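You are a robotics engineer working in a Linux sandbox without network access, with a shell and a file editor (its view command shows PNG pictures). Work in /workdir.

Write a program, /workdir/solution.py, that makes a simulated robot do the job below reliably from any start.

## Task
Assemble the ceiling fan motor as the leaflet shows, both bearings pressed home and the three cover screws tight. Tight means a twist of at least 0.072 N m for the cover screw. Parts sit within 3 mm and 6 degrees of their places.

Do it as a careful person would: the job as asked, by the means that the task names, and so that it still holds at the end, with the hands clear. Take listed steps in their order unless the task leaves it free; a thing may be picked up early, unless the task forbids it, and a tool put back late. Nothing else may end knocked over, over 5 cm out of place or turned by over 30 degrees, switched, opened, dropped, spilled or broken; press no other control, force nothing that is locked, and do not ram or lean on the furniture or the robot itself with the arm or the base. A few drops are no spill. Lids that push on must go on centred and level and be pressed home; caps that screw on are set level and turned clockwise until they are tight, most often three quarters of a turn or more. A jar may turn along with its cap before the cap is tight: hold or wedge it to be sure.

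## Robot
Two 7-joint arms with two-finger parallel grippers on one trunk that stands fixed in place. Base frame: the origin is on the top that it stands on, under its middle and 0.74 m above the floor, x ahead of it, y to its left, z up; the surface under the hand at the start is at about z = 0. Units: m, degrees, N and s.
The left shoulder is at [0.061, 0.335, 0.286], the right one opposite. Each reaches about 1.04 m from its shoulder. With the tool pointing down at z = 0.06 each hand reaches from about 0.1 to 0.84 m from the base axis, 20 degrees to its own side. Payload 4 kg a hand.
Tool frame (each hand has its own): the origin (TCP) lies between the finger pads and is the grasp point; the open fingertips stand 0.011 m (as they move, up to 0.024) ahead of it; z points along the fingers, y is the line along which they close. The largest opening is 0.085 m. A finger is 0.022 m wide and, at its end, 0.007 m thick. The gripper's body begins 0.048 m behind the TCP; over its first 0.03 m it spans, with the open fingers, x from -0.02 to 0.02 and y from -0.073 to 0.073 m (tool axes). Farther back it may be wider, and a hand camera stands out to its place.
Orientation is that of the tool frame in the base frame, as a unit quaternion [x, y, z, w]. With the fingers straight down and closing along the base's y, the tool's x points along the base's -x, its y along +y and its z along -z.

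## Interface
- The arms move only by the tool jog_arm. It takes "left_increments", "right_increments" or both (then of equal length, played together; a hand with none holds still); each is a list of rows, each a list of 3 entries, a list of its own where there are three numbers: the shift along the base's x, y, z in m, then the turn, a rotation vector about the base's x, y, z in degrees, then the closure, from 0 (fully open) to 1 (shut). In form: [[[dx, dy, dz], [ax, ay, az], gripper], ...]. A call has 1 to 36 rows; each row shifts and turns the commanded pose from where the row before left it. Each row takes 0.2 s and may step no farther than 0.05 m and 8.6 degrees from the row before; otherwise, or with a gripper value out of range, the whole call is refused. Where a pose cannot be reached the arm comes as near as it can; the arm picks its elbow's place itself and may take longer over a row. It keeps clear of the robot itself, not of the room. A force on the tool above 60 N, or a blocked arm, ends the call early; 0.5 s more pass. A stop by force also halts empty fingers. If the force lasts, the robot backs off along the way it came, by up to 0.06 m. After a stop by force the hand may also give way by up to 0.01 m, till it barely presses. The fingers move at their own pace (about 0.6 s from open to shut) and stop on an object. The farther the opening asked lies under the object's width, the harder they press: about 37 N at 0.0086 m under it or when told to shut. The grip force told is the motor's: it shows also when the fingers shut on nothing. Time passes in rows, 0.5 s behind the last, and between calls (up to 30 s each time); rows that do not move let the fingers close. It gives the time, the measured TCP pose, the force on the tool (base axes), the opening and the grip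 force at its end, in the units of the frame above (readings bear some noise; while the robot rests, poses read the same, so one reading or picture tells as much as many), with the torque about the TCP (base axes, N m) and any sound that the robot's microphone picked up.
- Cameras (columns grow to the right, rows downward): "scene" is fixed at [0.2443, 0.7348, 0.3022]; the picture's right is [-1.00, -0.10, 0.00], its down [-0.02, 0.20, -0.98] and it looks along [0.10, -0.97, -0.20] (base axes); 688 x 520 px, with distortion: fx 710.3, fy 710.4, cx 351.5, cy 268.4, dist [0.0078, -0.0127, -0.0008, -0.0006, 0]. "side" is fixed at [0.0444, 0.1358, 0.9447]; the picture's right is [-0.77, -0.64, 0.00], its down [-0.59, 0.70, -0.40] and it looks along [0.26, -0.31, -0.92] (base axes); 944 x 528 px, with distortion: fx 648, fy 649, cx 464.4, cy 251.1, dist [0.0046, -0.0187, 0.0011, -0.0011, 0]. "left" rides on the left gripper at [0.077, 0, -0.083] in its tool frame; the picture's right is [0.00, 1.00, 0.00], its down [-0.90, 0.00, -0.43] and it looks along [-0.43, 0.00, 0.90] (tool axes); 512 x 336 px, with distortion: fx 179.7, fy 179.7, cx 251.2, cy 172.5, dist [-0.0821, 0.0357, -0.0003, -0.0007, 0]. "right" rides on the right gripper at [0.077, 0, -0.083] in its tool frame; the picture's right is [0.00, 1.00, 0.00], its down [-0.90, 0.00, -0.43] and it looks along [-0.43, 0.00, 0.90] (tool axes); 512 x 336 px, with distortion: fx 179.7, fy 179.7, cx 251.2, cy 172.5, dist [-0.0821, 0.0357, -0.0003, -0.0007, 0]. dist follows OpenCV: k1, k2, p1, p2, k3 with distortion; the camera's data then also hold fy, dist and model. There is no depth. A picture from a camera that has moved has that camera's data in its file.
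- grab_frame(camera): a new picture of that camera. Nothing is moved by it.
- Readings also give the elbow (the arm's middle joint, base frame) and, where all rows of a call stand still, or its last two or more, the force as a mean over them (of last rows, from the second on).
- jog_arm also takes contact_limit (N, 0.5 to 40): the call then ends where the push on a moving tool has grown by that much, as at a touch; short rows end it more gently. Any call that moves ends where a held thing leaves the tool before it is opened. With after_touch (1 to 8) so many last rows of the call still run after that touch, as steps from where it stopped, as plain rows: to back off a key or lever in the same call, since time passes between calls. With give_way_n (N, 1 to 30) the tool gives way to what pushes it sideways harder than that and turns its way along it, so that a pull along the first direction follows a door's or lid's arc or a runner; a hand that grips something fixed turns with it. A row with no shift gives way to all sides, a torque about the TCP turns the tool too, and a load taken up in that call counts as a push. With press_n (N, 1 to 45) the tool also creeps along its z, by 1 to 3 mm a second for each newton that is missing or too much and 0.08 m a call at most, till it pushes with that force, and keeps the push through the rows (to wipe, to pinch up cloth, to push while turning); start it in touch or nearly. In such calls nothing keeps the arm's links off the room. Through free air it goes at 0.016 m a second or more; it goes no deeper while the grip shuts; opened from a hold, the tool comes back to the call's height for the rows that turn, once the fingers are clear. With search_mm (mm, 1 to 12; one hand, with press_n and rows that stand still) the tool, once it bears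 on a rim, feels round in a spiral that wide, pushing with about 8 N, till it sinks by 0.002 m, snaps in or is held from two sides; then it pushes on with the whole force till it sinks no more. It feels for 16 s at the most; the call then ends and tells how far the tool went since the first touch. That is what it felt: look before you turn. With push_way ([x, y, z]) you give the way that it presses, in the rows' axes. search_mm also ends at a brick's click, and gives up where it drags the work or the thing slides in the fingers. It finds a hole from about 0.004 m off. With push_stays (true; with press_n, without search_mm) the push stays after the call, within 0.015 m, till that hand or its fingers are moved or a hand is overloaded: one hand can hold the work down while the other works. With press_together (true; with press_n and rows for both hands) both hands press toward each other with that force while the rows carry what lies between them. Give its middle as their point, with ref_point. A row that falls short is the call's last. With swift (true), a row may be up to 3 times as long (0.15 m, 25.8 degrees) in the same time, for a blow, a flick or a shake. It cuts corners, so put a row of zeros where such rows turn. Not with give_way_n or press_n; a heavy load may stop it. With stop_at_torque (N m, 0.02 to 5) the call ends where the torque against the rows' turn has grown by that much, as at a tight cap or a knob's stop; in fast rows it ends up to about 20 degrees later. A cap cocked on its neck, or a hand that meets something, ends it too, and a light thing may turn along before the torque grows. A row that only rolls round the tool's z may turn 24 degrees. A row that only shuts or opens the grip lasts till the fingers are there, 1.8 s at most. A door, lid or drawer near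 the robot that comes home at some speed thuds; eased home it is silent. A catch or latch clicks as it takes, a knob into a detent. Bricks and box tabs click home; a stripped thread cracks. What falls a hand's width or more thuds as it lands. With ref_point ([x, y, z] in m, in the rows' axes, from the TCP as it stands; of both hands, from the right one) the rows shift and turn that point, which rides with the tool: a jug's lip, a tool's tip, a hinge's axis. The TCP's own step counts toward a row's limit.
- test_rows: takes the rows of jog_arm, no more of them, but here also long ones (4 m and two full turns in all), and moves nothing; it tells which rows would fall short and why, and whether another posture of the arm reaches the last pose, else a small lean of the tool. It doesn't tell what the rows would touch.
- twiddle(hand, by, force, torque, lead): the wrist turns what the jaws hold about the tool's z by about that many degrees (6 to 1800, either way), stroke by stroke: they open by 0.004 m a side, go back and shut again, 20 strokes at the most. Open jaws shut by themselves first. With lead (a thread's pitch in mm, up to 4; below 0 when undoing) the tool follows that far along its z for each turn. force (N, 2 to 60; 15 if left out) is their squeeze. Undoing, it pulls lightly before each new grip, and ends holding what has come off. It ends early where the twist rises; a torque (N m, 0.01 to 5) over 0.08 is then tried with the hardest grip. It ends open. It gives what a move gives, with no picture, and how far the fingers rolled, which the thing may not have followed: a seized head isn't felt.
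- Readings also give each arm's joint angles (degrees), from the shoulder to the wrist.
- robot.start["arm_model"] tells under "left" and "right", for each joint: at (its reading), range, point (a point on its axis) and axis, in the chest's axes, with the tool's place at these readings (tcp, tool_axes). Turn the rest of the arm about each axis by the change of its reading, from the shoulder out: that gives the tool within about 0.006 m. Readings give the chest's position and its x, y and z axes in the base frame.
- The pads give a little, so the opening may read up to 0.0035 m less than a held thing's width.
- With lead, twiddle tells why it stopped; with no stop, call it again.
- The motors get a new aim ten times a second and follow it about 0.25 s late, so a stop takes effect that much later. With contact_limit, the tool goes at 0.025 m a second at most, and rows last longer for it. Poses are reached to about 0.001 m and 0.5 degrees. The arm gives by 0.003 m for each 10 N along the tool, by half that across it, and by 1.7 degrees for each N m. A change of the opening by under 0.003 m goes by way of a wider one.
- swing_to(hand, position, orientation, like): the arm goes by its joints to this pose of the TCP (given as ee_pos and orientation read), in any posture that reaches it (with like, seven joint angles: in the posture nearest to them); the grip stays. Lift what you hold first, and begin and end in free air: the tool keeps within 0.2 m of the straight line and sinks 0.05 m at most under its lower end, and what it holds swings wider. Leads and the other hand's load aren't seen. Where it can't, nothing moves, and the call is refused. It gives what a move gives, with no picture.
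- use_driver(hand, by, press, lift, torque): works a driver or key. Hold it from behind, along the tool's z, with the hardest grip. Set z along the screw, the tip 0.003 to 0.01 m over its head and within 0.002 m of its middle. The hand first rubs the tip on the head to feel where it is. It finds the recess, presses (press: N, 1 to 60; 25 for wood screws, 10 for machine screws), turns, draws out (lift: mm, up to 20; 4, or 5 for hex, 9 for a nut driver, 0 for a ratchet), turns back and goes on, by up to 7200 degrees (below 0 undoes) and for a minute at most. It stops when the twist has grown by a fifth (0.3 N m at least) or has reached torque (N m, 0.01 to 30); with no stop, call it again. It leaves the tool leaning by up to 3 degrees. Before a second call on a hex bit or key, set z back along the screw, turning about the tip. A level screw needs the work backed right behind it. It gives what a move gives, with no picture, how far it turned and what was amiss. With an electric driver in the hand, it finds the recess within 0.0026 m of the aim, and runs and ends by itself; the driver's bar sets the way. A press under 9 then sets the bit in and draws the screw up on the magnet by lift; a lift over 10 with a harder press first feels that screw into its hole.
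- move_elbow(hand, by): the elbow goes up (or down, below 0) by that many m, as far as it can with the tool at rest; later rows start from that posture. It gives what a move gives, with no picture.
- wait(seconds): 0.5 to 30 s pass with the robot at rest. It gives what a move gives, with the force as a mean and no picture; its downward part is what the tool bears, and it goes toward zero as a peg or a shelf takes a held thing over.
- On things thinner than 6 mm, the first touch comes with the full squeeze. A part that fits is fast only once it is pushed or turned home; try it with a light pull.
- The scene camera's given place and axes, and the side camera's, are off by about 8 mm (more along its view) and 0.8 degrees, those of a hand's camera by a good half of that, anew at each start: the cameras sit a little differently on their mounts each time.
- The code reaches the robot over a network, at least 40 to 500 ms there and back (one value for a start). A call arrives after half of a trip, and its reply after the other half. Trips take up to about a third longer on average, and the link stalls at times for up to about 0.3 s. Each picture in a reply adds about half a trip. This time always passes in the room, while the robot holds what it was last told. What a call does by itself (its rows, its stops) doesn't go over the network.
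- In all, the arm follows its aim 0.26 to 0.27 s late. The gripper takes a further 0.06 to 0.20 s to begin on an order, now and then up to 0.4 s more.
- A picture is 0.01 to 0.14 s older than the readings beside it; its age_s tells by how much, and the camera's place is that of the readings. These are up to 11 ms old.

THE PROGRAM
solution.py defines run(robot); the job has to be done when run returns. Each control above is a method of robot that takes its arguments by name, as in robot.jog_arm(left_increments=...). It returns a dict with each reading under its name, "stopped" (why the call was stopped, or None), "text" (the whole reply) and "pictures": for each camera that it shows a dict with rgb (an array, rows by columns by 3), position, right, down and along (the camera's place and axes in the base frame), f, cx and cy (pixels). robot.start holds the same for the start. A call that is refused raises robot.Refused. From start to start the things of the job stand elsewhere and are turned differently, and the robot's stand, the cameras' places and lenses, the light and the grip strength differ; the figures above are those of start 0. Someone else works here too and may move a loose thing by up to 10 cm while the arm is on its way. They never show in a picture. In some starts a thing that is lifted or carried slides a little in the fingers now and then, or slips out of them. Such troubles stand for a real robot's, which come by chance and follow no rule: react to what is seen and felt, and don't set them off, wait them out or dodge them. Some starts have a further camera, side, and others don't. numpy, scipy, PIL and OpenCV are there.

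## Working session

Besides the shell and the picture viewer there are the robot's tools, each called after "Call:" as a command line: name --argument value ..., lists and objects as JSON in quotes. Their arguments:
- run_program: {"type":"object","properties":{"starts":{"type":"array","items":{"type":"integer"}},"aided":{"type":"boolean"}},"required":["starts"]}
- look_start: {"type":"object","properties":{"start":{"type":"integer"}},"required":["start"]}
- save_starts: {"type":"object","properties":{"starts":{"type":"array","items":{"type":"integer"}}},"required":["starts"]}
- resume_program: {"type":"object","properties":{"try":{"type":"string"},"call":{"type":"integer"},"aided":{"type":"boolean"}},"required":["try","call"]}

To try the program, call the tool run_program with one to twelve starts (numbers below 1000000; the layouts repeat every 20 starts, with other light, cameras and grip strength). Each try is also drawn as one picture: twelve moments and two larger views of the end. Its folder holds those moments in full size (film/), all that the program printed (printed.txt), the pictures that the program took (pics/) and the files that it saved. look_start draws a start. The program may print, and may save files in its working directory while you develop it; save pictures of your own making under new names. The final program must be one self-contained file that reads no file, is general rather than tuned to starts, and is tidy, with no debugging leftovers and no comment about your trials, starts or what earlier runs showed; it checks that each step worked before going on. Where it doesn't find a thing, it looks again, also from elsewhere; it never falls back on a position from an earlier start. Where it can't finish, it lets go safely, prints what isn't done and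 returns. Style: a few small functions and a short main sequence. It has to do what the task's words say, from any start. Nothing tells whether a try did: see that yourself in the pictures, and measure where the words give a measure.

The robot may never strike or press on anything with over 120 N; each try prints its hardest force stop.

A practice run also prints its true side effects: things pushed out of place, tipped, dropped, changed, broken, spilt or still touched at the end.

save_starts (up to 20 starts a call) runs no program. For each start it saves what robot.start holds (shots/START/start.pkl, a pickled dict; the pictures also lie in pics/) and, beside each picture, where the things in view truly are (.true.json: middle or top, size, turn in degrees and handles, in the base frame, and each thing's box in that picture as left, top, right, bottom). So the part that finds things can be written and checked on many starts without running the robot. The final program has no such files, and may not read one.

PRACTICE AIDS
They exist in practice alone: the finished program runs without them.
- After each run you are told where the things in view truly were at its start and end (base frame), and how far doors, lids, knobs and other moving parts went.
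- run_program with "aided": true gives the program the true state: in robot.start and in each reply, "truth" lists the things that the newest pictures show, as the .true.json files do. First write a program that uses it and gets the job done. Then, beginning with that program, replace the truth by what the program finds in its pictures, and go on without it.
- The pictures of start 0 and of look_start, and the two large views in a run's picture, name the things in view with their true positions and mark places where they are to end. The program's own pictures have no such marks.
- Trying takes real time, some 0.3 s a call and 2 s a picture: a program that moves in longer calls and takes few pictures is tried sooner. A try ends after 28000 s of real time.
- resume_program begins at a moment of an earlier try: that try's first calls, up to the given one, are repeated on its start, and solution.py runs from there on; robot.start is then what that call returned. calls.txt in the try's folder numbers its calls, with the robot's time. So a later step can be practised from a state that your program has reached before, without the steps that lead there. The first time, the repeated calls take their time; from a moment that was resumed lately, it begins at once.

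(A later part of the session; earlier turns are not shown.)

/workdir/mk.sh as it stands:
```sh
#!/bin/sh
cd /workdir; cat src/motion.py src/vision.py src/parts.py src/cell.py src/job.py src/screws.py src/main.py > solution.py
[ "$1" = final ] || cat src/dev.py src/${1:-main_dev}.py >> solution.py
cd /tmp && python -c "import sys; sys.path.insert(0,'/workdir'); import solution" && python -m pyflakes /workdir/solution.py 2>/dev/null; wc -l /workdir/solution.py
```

```bash
cd /workdir && cat src/screws.py src/main.py src/dev.py src/main_dev.py; cat rv.py; cat dj.py
```

```text
def hole_at(cell, number, z):
    """One of the three screw holes; the first faces away from the screw block."""
    return at_height(cell.centre, z) + HOLE_CIRCLE * toward(cell.holes + 120 * number)


def screws_near(view, middle, half):
    """The feet of the screws that stand within half of middle, judged by their heads."""
    fits = [fit_circles([view], SCREW.circles, pos, LEVEL, slack(0.001), (2, 1.5, 1.5))
            for pos in sightings([view], SCREW, middle, half, 0.0005, 6)]
    return [pos for pos, _, quality in fits if quality > 0.45]


def find_screw(cell):
    """The screw in the block that is farthest from the screwdriver."""
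    cell.travel(cell.in_kit(BLOCK_AWAY, 0.02, 0.21), facing(cell.kit + 90 + cell.variation / 2))
    view = cell.look()
    for slot in SLOTS:
        for foot in screws_near(view, cell.in_kit(BLOCK_AWAY, slot, BLOCK_TOP - SLOT_DEPTH), 0.011):
            cell.guesses[SCREW] = foot
            return foot
    raise Trouble('no screw is to be seen in the block')


def pinch_screw(cell, foot, hand, along):
    """Takes a standing screw by its head, which comes to lie that far along the fingertips, and draws it out."""
    goal, back = foot + UP * 0.014 - hand.apply([along, 0, 0.0213]), -hand.apply(UP)
    cell.opening = SCREW.opening
    cell.move(goal + 0.025 * back, hand)
    cell.look()
    close_on(cell, SCREW, goal - cell.bias, hand, back)
    cell.hold(SCREW, foot, LEVEL)
    cell.held = cell.held[0] * [1, 0, 1], cell.held[1]
    if cell.move(cell.pos + UP * 0.014, step=0.004):
        raise Trouble('the screw did not come up')


def set_screw(cell, number):
    """The hand leans off the driver and then off the dome; at the first hole, which may lie close to the shoulder, it leans in."""
    lean, along, swivel = (-15, 0.004, 0) if number else (-4, 0.006, 180)
    foot, hand = find_screw(cell), facing(cell.kit + 90, lean)
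    cell.move(foot - hand.apply([along, 0, 0.165]), hand)
    pinch_screw(cell, foot, hand, along)
    cell.move(cell.pos - hand.apply(UP * 0.1))
    upright = carry(cell, SCREW, hole_at(cell, number, SCREW.seat), [cell.holes + 120 * number + swivel - cell.kit - 90])
    cell.look()
    insert(cell, SCREW, hole_at(cell, number, 0), upright)
    cell.rise(0.03)
    check_screw(cell, number)


def check_screw(cell, number):
    hole = hole_at(cell, number, SCREW.seat)
    return [foot - hole for foot in screws_near(cell.look(), hole, 0.01)]


def take_driver(cell):
    """Grips the driver upright over its hole and draws it out."""
    hand = facing(cell.kit)
    cell.opening = DRIVER.opening
    cell.travel(cell.in_kit(BLOCK_AWAY, 0.0, 0.22), facing(cell.kit + cell.variation / 2))
    cell.holder = fit_holder(cell.look(), [cell.in_kit(BLOCK_AWAY, slot, BLOCK_TOP) for slot in SLOTS])
    foot = at_height(cell.holder, DRIVER.seat)
    goal = foot + UP * (DRIVER.pinch + fingertip(DRIVER.width))
    cell.move(goal + UP * 0.07, hand)
    cell.look()
    close_on(cell, DRIVER, goal - cell.bias, hand)
    cell.hold(DRIVER, foot, LEVEL)
    if cell.rise(0.075):
        raise Trouble('the screwdriver did not come up')


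def feel_tip(cell):
    """Measures where the held driver's tip is: how far ahead by a touch on the block, the rest from a picture."""
    carry(cell, DRIVER, cell.holder + 0.018 * toward(cell.kit + 90) + 0.003 * toward(cell.kit), [0], 'block')
    if not cell.sink(HOVER + 0.025, 3, 0.002) or not cell.holds(DRIVER):
        raise Trouble('the screwdriver does not touch the block')
    reach = cell.held[0][2] + cell.foot[2] - BLOCK_TOP - 0.0003
    cell.rise(0.012)
    cell.held = fit_tip(cell.look(), reach), cell.held[1]


def put_driver_back(cell):
    feel_tip(cell)
    upright = cell.rot * cell.held[1]
    cell.move(cell.pos + at_height(cell.holder - cell.foot, 0), step=0.006)
    insert(cell, DRIVER, cell.holder, upright)
    cell.fingers(DRIVER.opening)
    cell.rise(0.07)
    cell.remember(DRIVER, cell.holder)


def set_bit(cell, number, upright):
    """Stands the driver upright just over the head of a screw, whose height is found by touch."""
    head = hole_at(cell, number, SCREW.seat + SCREW.height)
    if np.hypot(*cell.held[0][:2]) > 0.0045:
        raise Trouble('the screwdriver has turned in the fingers')
    _, pos, hand = upright_poses(cell.held, at_height(head, max(cell.foot[2], 0.06)), [upright.as_rotvec(degrees=True)[2]])[0]
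    cell.move(pos - cell.bias, hand, step=0.005)
    cell.aim(head + UP * 0.008)
    if not cell.sink(cell.foot[2] - 0.039, 3) or cell.foot[2] > head[2] + 0.003:
        raise Trouble('the bit does not meet the head of the screw')
    cell.rise(0.007)
    cell.aim(at_height(head, cell.foot[2]))


def tighten(cell, number):
    if not cell.holds(DRIVER):
        view_motor(cell, UPPER.circles, UPPER.seat, 0.075)
        take_driver(cell)
        feel_tip(cell)
    upright = carry(cell, DRIVER, hole_at(cell, number, SCREW.seat + SCREW.height))
    cell.look()
    for _ in range(6):
        set_bit(cell, number, upright)
        cell.reading = cell.robot.use_driver(hand=cell.side, by=3600, press=10, lift=4, torque=0.13)
        stopped, height = cell.reading['stopped'], cell.foot[2]
        if stopped and 'twist has grown' not in stopped:
            raise Trouble(stopped)
        cell.held = cell.rot.inv().apply(hole_at(cell, number, height) - cell.pos - cell.bias), cell.held[1]
        cell.rise(0.012)
        if stopped and height < 0.0455:
            return
    raise Trouble('a screw does not come tight')


def return_driver(cell):
    if cell.holds(DRIVER):
        put_driver_back(cell)
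    views = [cell.look_at(at_height(cell.holder, 0.12), 0.1, swivel, -10) for swivel in (-45, 45)]
    if not sightings(views, DRIVER, at_height(cell.holder, DRIVER.seat), 0.012, 0.002, 1):
        raise Trouble('the screwdriver does not stand in its hole')


def free_hand(cell, part):
    """After trouble: puts back what is still in the hand, lets go and rises."""
    if part and cell.held and cell.width > part.width / 2:
        if part is DRIVER:
            cell.rise(0.03)
            with suppress(Trouble):
                return put_driver_back(cell)
        set_down(cell, part)
    cell.release(part.opening if part else cell.opening)
    cell.rise(0.05)


def work(cell, step, part):
    """Does a step; after trouble it starts anew, looking and gripping from other sides. Tells whether it was done."""
    for variation in (0, 30, -30, 50, 0):
        cell.variation = variation
        try:
            step(cell)
            return True
        except (Trouble, cell.robot.Refused) as trouble:
            print('Trouble:', trouble)
            free_hand(cell, part)
    return False


STEPS = [('find the parts', survey, None),
         ('press the black bearing home', fit_black_bearing, BLACK),
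         ('fit the rotor ring', fit_ring, RING),
         ('fit the stator', fit_stator, STATOR),
         ('press the red bearing home', fit_red_bearing, RED),
         ('fit the upper cover', fit_upper_cover, UPPER),
         *[(f'set screw {n + 1}', partial(set_screw, number=n), SCREW) for n in range(3)],
         *[(f'tighten screw {n + 1}', partial(tighten, number=n), DRIVER) for n in range(3)],
         ('put the screwdriver back', return_driver, DRIVER),
         ('fit the dust seal', fit_seal, SEAL)]


def run(robot):
    cell = Cell(robot)
    for index, (_, step, part) in enumerate(STEPS):
        if not work(cell, step, part):
            print('Not done:', '; '.join(name for name, _, _ in STEPS[index:]))
            break
    else:
        print('The motor is assembled.')
    cell.move(at_height(cell.pos, max(cell.pos[2], 0.3)))


import pickle, time, sys, functools, traceback
TRUTH = {}; LOG = open('log.txt', 'w', buffering=1); COUNT = [0]; CELL = [None]
np.set_printoptions(precision=4, suppress=True, linewidth=200)
def log(*a):
    print('%6.1f' % (CELL[0].reading['t'] if CELL[0] else 0), *a, file=LOG)
def say(*a):
    print(*a); log('>>>', *a)
def callers(n=3):
    out = []; f = sys._getframe(2)
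    while f and len(out) < n:
        if not f.f_code.co_name.startswith(('<', '_', 'spy')): out.append(f.f_code.co_name)
        f = f.f_back
    return out
def note(r):
    ts = r.get('truth') or []
    if any(t['name'] == 'cover screw' for t in ts):
        for k in [k for k in TRUTH if k.startswith('cover screw')]: del TRUTH[k]
    for i, t in enumerate(ts): TRUTH[t['name'] + (str(i) if t['name'] == 'cover screw' else '')] = t
KEY = {'small black bearing': 'black bear', 'rotor ring': 'rotor', 'stator': 'wound', 'large red bearing': 'red bear', 'upper cover': 'upper', 'dust seal': 'seal', 'lower cover': 'lower', 'screw': 'cover screw', 'screwdriver': 'screwdr'}
def true(name):
    return [t for k, t in TRUTH.items() if KEY.get(name, name) in k and 'leaflet' not in k]
def versus(part, pos, rot):
    ts = true(part.name)
    if not ts: return ''
    mid = pos + rot.apply(UP) * part.height / 2
    t = min(ts, key=lambda t: np.linalg.norm(mid - t['centre']))
    return 'err %s tilt %.1f/%s' % (np.round(1000 * (mid - t['centre']), 1), tilt_of(rot), t['tilt'])
class Spy:
    def __init__(self, robot): self._r = robot; self.calls = 0
    def __getattr__(self, name):
        f = getattr(self._r, name)
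        if name in ('start', 'Refused'): return f
        def spy(**k):
            r = f(**k); self.calls += 1; c = CELL[0]
            if name != 'test_rows': note(r)
            if name == 'grab_frame':
                COUNT[0] += 1; tag = 'p%03d_%s' % (COUNT[0], '_'.join(n for n in callers(5) if n not in ('look', 'look_at'))[:40])
                pickle.dump({'pic': r['pictures'][k['camera']], 'pos': c.pos, 'quat': c.rot.as_quat(), 'width': c.width, 'all': dict(TRUTH), 'mount': c.mount.copy(), 'held': c.held, 'centre': c.centre, 'kit': c.kit}, open(tag + '.pkl', 'wb'))
                log('#%d' % self.calls, tag)
            elif name not in ('test_rows', 'wait') and (r.get('stopped') or r.get('heard') or set(k) & {'press_n', 'by'}):
                log('#%d' % self.calls, '/'.join(callers(4)[1:]), ' '.join('%s=%s' % (a[:6], b) for a, b in k.items() if 'incr' not in a and a not in ('push_way', 'hand')), r['right_ee_pos'], 'F', r['right_contact_force'], 'w', r['right_grip_width'], (r.get('stopped') or '').split(';')[0].replace('the force on the tool changed by as much as was asked', 'touch').replace(' (right hand)', '').replace('stopped in ', '')[:170],
                    {a: b for a, b in r.items() if not a.startswith(('left', 'right', 'chest', 'stopped')) and a not in ('t', 'text', 'pictures', 'truth')})
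            if name == 'use_driver':
                note(self._r.grab_frame(camera='right')); self.calls += 1
                R = Rot.from_quat(r['right_orientation']); P = np.array(r['right_ee_pos']); d = true('screwdriver'); tip = P + R.apply(c.held[0])
                sc = sorted(true('screw'), key=lambda t: distance(t['centre'], tip))[:1]
                log('   after: tool z', np.round(R.apply(UP)[:2] * 57.3, 1), 'tip', tip, 'T', r['right_ft_torque'], 'drv mid in tool', d and np.round(1000 * R.inv().apply(d[0]['centre'] - P), 1), d and d[0]['tilt'], 'screw', [(t['centre'], t['yaw'], t['tilt']) for t in sc])
                log('   text:', r['text'].split('\n')[0][:200])
            return r
        return spy
def traced(owner, name, show):
    f = owner[name] if isinstance(owner, dict) else getattr(owner, name)
    def spy(*a, **k):
        try: r = f(*a, **k)
        except Trouble as e:
            log(name, 'TROUBLE', e)
            raise
        log(name, show(r, *a, **k)); return r
    if isinstance(owner, dict): owner[name] = spy
    else: setattr(owner, name, spy)
G = globals()
traced(G, 'fit_circles', lambda r, v, c, p, *a, **k: '%s shift %s tilt %.1f q %.2f' % (callers(1), np.round(1000 * (r[0] - p), 1), tilt_of(r[1]), r[2]))
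traced(G, 'find', lambda r, c, part: '%s %s %s' % (part.name, r[0], versus(part, *r)))
traced(G, 'look_in_hand', lambda r, c, part: '%s held %s %s w %.4f %s' % (part.name, np.round(1000 * c.held[0], 1), np.round(c.held[1].apply(UP), 3), c.width, versus(part, c.foot, c.rot * c.held[1])))
traced(G, 'pick', lambda r, c, part, *a, **k: '%s hand roll %d tilt %d' % (part.name, wrap(heading_of(c.rot) - c.azimuth(c.pos)), tilt_of(c.rot)))
traced(G, 'insert', lambda r, c, part, t, u: part.name)
traced(G, 'press', lambda r, *a, **k: 'excess %.4f' % r)
traced(G, 'view_motor', lambda r, c, *a, **k: '%s %s yaws %s' % (c.centre, versus(LOWER, c.centre, LEVEL), [t['yaw'] for t in true('lower') + true('upper')]))
traced(G, 'view_shaft', lambda r, c: 'shaft off %s holes %.1f true %s' % (np.round(1000 * (r - at_height(c.centre, SHAFT_TOP)), 1), c.holes, [t['yaw'] for t in true('lower')]))
traced(G, 'hole_angle', lambda r, *a: '%.2f off %.2f' % (r, wrap(r - (CELL[0].holes or 0), 120)))
traced(G, 'calibrate', lambda r, c: '%s mount %s %s' % (versus(LOWER, c.centre, LEVEL), np.round(1000 * c.mount[:3], 1), np.round(np.degrees(c.mount[3:]), 2)))
traced(Cell, 'aim', lambda r, c, p: 'miss %s' % np.round(1000 * (c.foot - p), 1))
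_sink = Cell.sink
def sink(c, *a, **k):
    r = _sink(c, *a, **k)
    if c.held: log('   sunk: foot', c.foot, 'F', c.reading['right_contact_force'], 'T', c.reading['right_ft_torque'])
    return r
Cell.sink = sink
traced(G, 'find_screw', lambda r, c: '%s %s' % (r, versus(SCREW, r, LEVEL)))
traced(G, 'pinch_screw', lambda r, c, *a: 'held %s w %.4f' % (np.round(1000 * c.held[0], 1), c.width))
def nearest_screw(p):
    return [(t['centre'], t['tilt']) for t in sorted(true('screw'), key=lambda t: distance(t['centre'], p))[:1]]
traced(G, 'check_screw', lambda r, c, n: 'seen %s %s %s' % (np.round(1000 * np.array(r if r is not None else []), 1).tolist(), versus(SCREW, hole_at(c, n, SCREW.seat), LEVEL), nearest_screw(hole_at(c, n, 0))))
traced(G, 'fit_holder', lambda r, *a: '%s' % r)
traced(G, 'take_driver', lambda r, c: 'held %s w %.4f' % (np.round(1000 * c.held[0], 1), c.width))
traced(G, 'feel_tip', lambda r, c: 'held %s w %.4f true mid %s' % (np.round(1000 * c.held[0], 1), c.width, [np.round(1000 * c.rot.inv().apply(t['centre'] - c.pos - c.bias), 1) for t in true('screwdriver')]))
traced(G, 'set_bit', lambda r, c, *a: 'held %s foot %s' % (np.round(1000 * c.held[0], 1), c.foot))
traced(G, 'set_down', lambda r, c, part: part.name)
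_init = Cell.__init__
def init(c, robot):
    _init(c, robot); CELL[0] = c
Cell.__init__ = init
_work, T0 = work, time.time()
def work(cell, step, part):
    name = [s[0] for s in STEPS if s[1] is step][0]
    def logged(cell):
        try: step(cell)
        except Trouble as e:
            log('TROUBLE in', name, ':', e); print('[%s]' % name, end=' '); raise
    ok = _work(cell, logged, part)
    log('=====', name, ok, 'call', cell.robot.calls, 'real', round(time.time() - T0))
    state = {k: v for k, v in vars(cell).items() if k not in ('robot', 'reading', 'idle_arm')}
    for k in ('guesses', 'obstacles'): state[k] = {getattr(a, 'name', a): b for a, b in state[k].items()}
    pickle.dump(state, open('state%02d.pk' % [s[0] for s in STEPS].index(name), 'wb'))
    return ok


_run = run
def run(robot):
    try: _run(Spy(robot))
    except Exception: say(traceback.format_exc()[-600:])
    say('t', CELL[0].reading['t'], 'real', round(time.time() - T0))
import sys,glob,re
run=sys.argv[1]
short={'small black bearing':'BLK','rotor ring':'RNG','stator':'STA','large red bearing':'RED','upper cover':'UPP','dust seal':'SEAL','screw':'scr','screwdriver':'DRV'}
for d in sorted(glob.glob('runs/%s_*'%run),key=lambda s:int(s.split('start')[1])):
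    out=[]; q=[]; n=0; snd=[]
    for l in open(d+'/log.txt'):
        m=re.search(r"fit_circles \['look_in_hand'\].* q ([\d.]+)",l)
        if m: q.append(m.group(1)[1:])
        if 'search=' in l: n+=1
        m=re.search(r"'heard': '([^']*)'",l)
        if m: out.append('<%s>'%m.group(1))
        m=re.search(r"^ *[\d.]+ insert (.*) foot-target \[(.*)\] z",l)
        if m: out.append('%s q%s s%d (%s)'%(short[m.group(1)],'/'.join(q),n,','.join(m.group(2).split()))); q=[]; n=0
        m=re.search(r"press excess (\S+)",l)
        if m: out.append('p%.1f'%(1000*float(m.group(1))))
        m=re.search(r"view_holes .* off (\S+)",l)
        if m: out.append('holes %s'%m.group(1))
        if 'TROUBLE' in l and 'look_in' not in l: out.append('!!')
    print(d.split('start')[1], ' '.join(out))
import sys,glob,pickle,os,time
for f in ('motion','vision','parts'): exec(open('/workdir/src/%s.py'%f).read())
from vw import sheet
np.set_printoptions(precision=4,suppress=True,linewidth=170)
KEY = {'small black bearing': 'black bear', 'rotor ring': 'rotor', 'stator': 'wound', 'large red bearing': 'red bear', 'upper cover': 'upper', 'dust seal': 'seal', 'lower cover': 'lower', 'screw': 'cover screw', 'screwdriver': 'screwdr'}
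def files(run,pat): return sorted(glob.glob('/workdir/runs/%s/p*%s*.pkl'%(run,pat)))
def V(f,m=None):
    if isinstance(f,tuple): f=glob.glob('/workdir/runs/%s/p%03d_*.pkl'%f)[0]
    d=pickle.load(open(f,'rb')); v=View(d['pic'],d['width'],d['mount'] if m is None else m); v.d=d; v.tag=f.split('/')[-2][-6:]+' '+os.path.basename(f)[:16]; return v
def T(v,name): return [t for k,t in v.d['all'].items() if KEY.get(name,name) in k and 'leaflet' not in k]
def bgr(a): return np.clip(a,0,255).astype(np.uint8)[...,::-1].copy()
def full(v):
    im=bgr(v.image); cv2.putText(im,v.tag,(4,16),0,0.5,(0,255,255),1); return im
def zoom(v,P,half=60,z=4):
    u=v.project(np.array(P,float)); M=np.array([[1/z,0,u[0]-half],[0,1/z,u[1]-half]])
    im=cv2.warpAffine(bgr(v.image),M,(int(2*half*z),int(2*half*z)),flags=cv2.INTER_CUBIC|cv2.WARP_INVERSE_MAP)
    cv2.putText(im,v.tag,(4,16),0,0.45,(0,255,255),1)
    def draw(Q,col=(255,0,255)):
        for p in v.project(np.array(Q,float)).reshape(-1,2): cv2.circle(im,tuple(np.round((p-u+half)*z).astype(int).tolist()),1,col,-1)
    return im,draw
def held(v):
    R=Rot.from_quat(v.d['quat']); return v.tool_pos+R.apply(v.d['held'][0]), R*v.d['held'][1]
if __name__=='__main__':
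    sheet([full(V((a.split(':')[0],int(n)))) for a in sys.argv[2:] for n in a.split(':')[1].split(',')],int(sys.argv[1]),'/workdir/v/a.png')
```

```bash
cd /workdir && cat > lint.py <<'E'
import ast,sys,builtins,symtable
f=sys.argv[1]; src=open(f).read(); tree=ast.parse(src)
top=symtable.symtable(src,f,'exec'); defined={s.get_name() for s in top.get_symbols() if s.is_assigned() or s.is_imported() or s.is_namespace()}
used=set()
def walk(t):
    for s in t.get_symbols():
        if s.is_referenced() and (s.is_global() or t is top):
            used.add(s.get_name())
            if s.get_name() not in defined and not hasattr(builtins,s.get_name()): print('undefined',s.get_name(),'in',t.get_name())
        if t is not top and s.is_local() and not s.is_referenced() and not s.is_free() and s.get_name()!='_' and t.get_type()=='function':
            if not any(s.get_name() in [x.get_name() for x in c.get_symbols()] for c in t.get_children()): print('unused local',s.get_name(),'in',t.get_name())
    for c in t.get_children(): walk(c)
walk(top)
print('unused globals',sorted(defined-used-{'run'}))
attrs={n.attr for n in ast.walk(tree) if isinstance(n,ast.Attribute)}
for c in ast.walk(tree):
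    if isinstance(c,ast.ClassDef):
        for m in c.body:
            if isinstance(m,ast.FunctionDef) and m.name not in attrs and not m.name.startswith('__'): print('unused method',m.name)
E
./mk.sh final && python lint.py solution.py; ./mk.sh
```

```text
1135 /workdir/solution.py
unused local rot in straight
unused local without in posts
unused local .0 in genexpr
unused local .0 in genexpr
unused local .0 in genexpr
unused local self in sample
unused local .0 in genexpr
unused local .0 in genexpr
unused local .0 in genexpr
unused local p in misses
unused local r in misses
unused local .0 in genexpr
unused local .0 in genexpr
unused local .0 in genexpr
unused local pos in hole_angle
unused local rot in hole_angle
unused local height in hole_angle
unused local away in look_at
unused local aside in look_at
unused local rot in look_at
unused local held in upright_poses
unused local target in upright_poses
unused local top in view_motor
unused local .0 in genexpr
unused globals ['partial', 'set_screw', 'tighten']
1249 /workdir/solution.py
```

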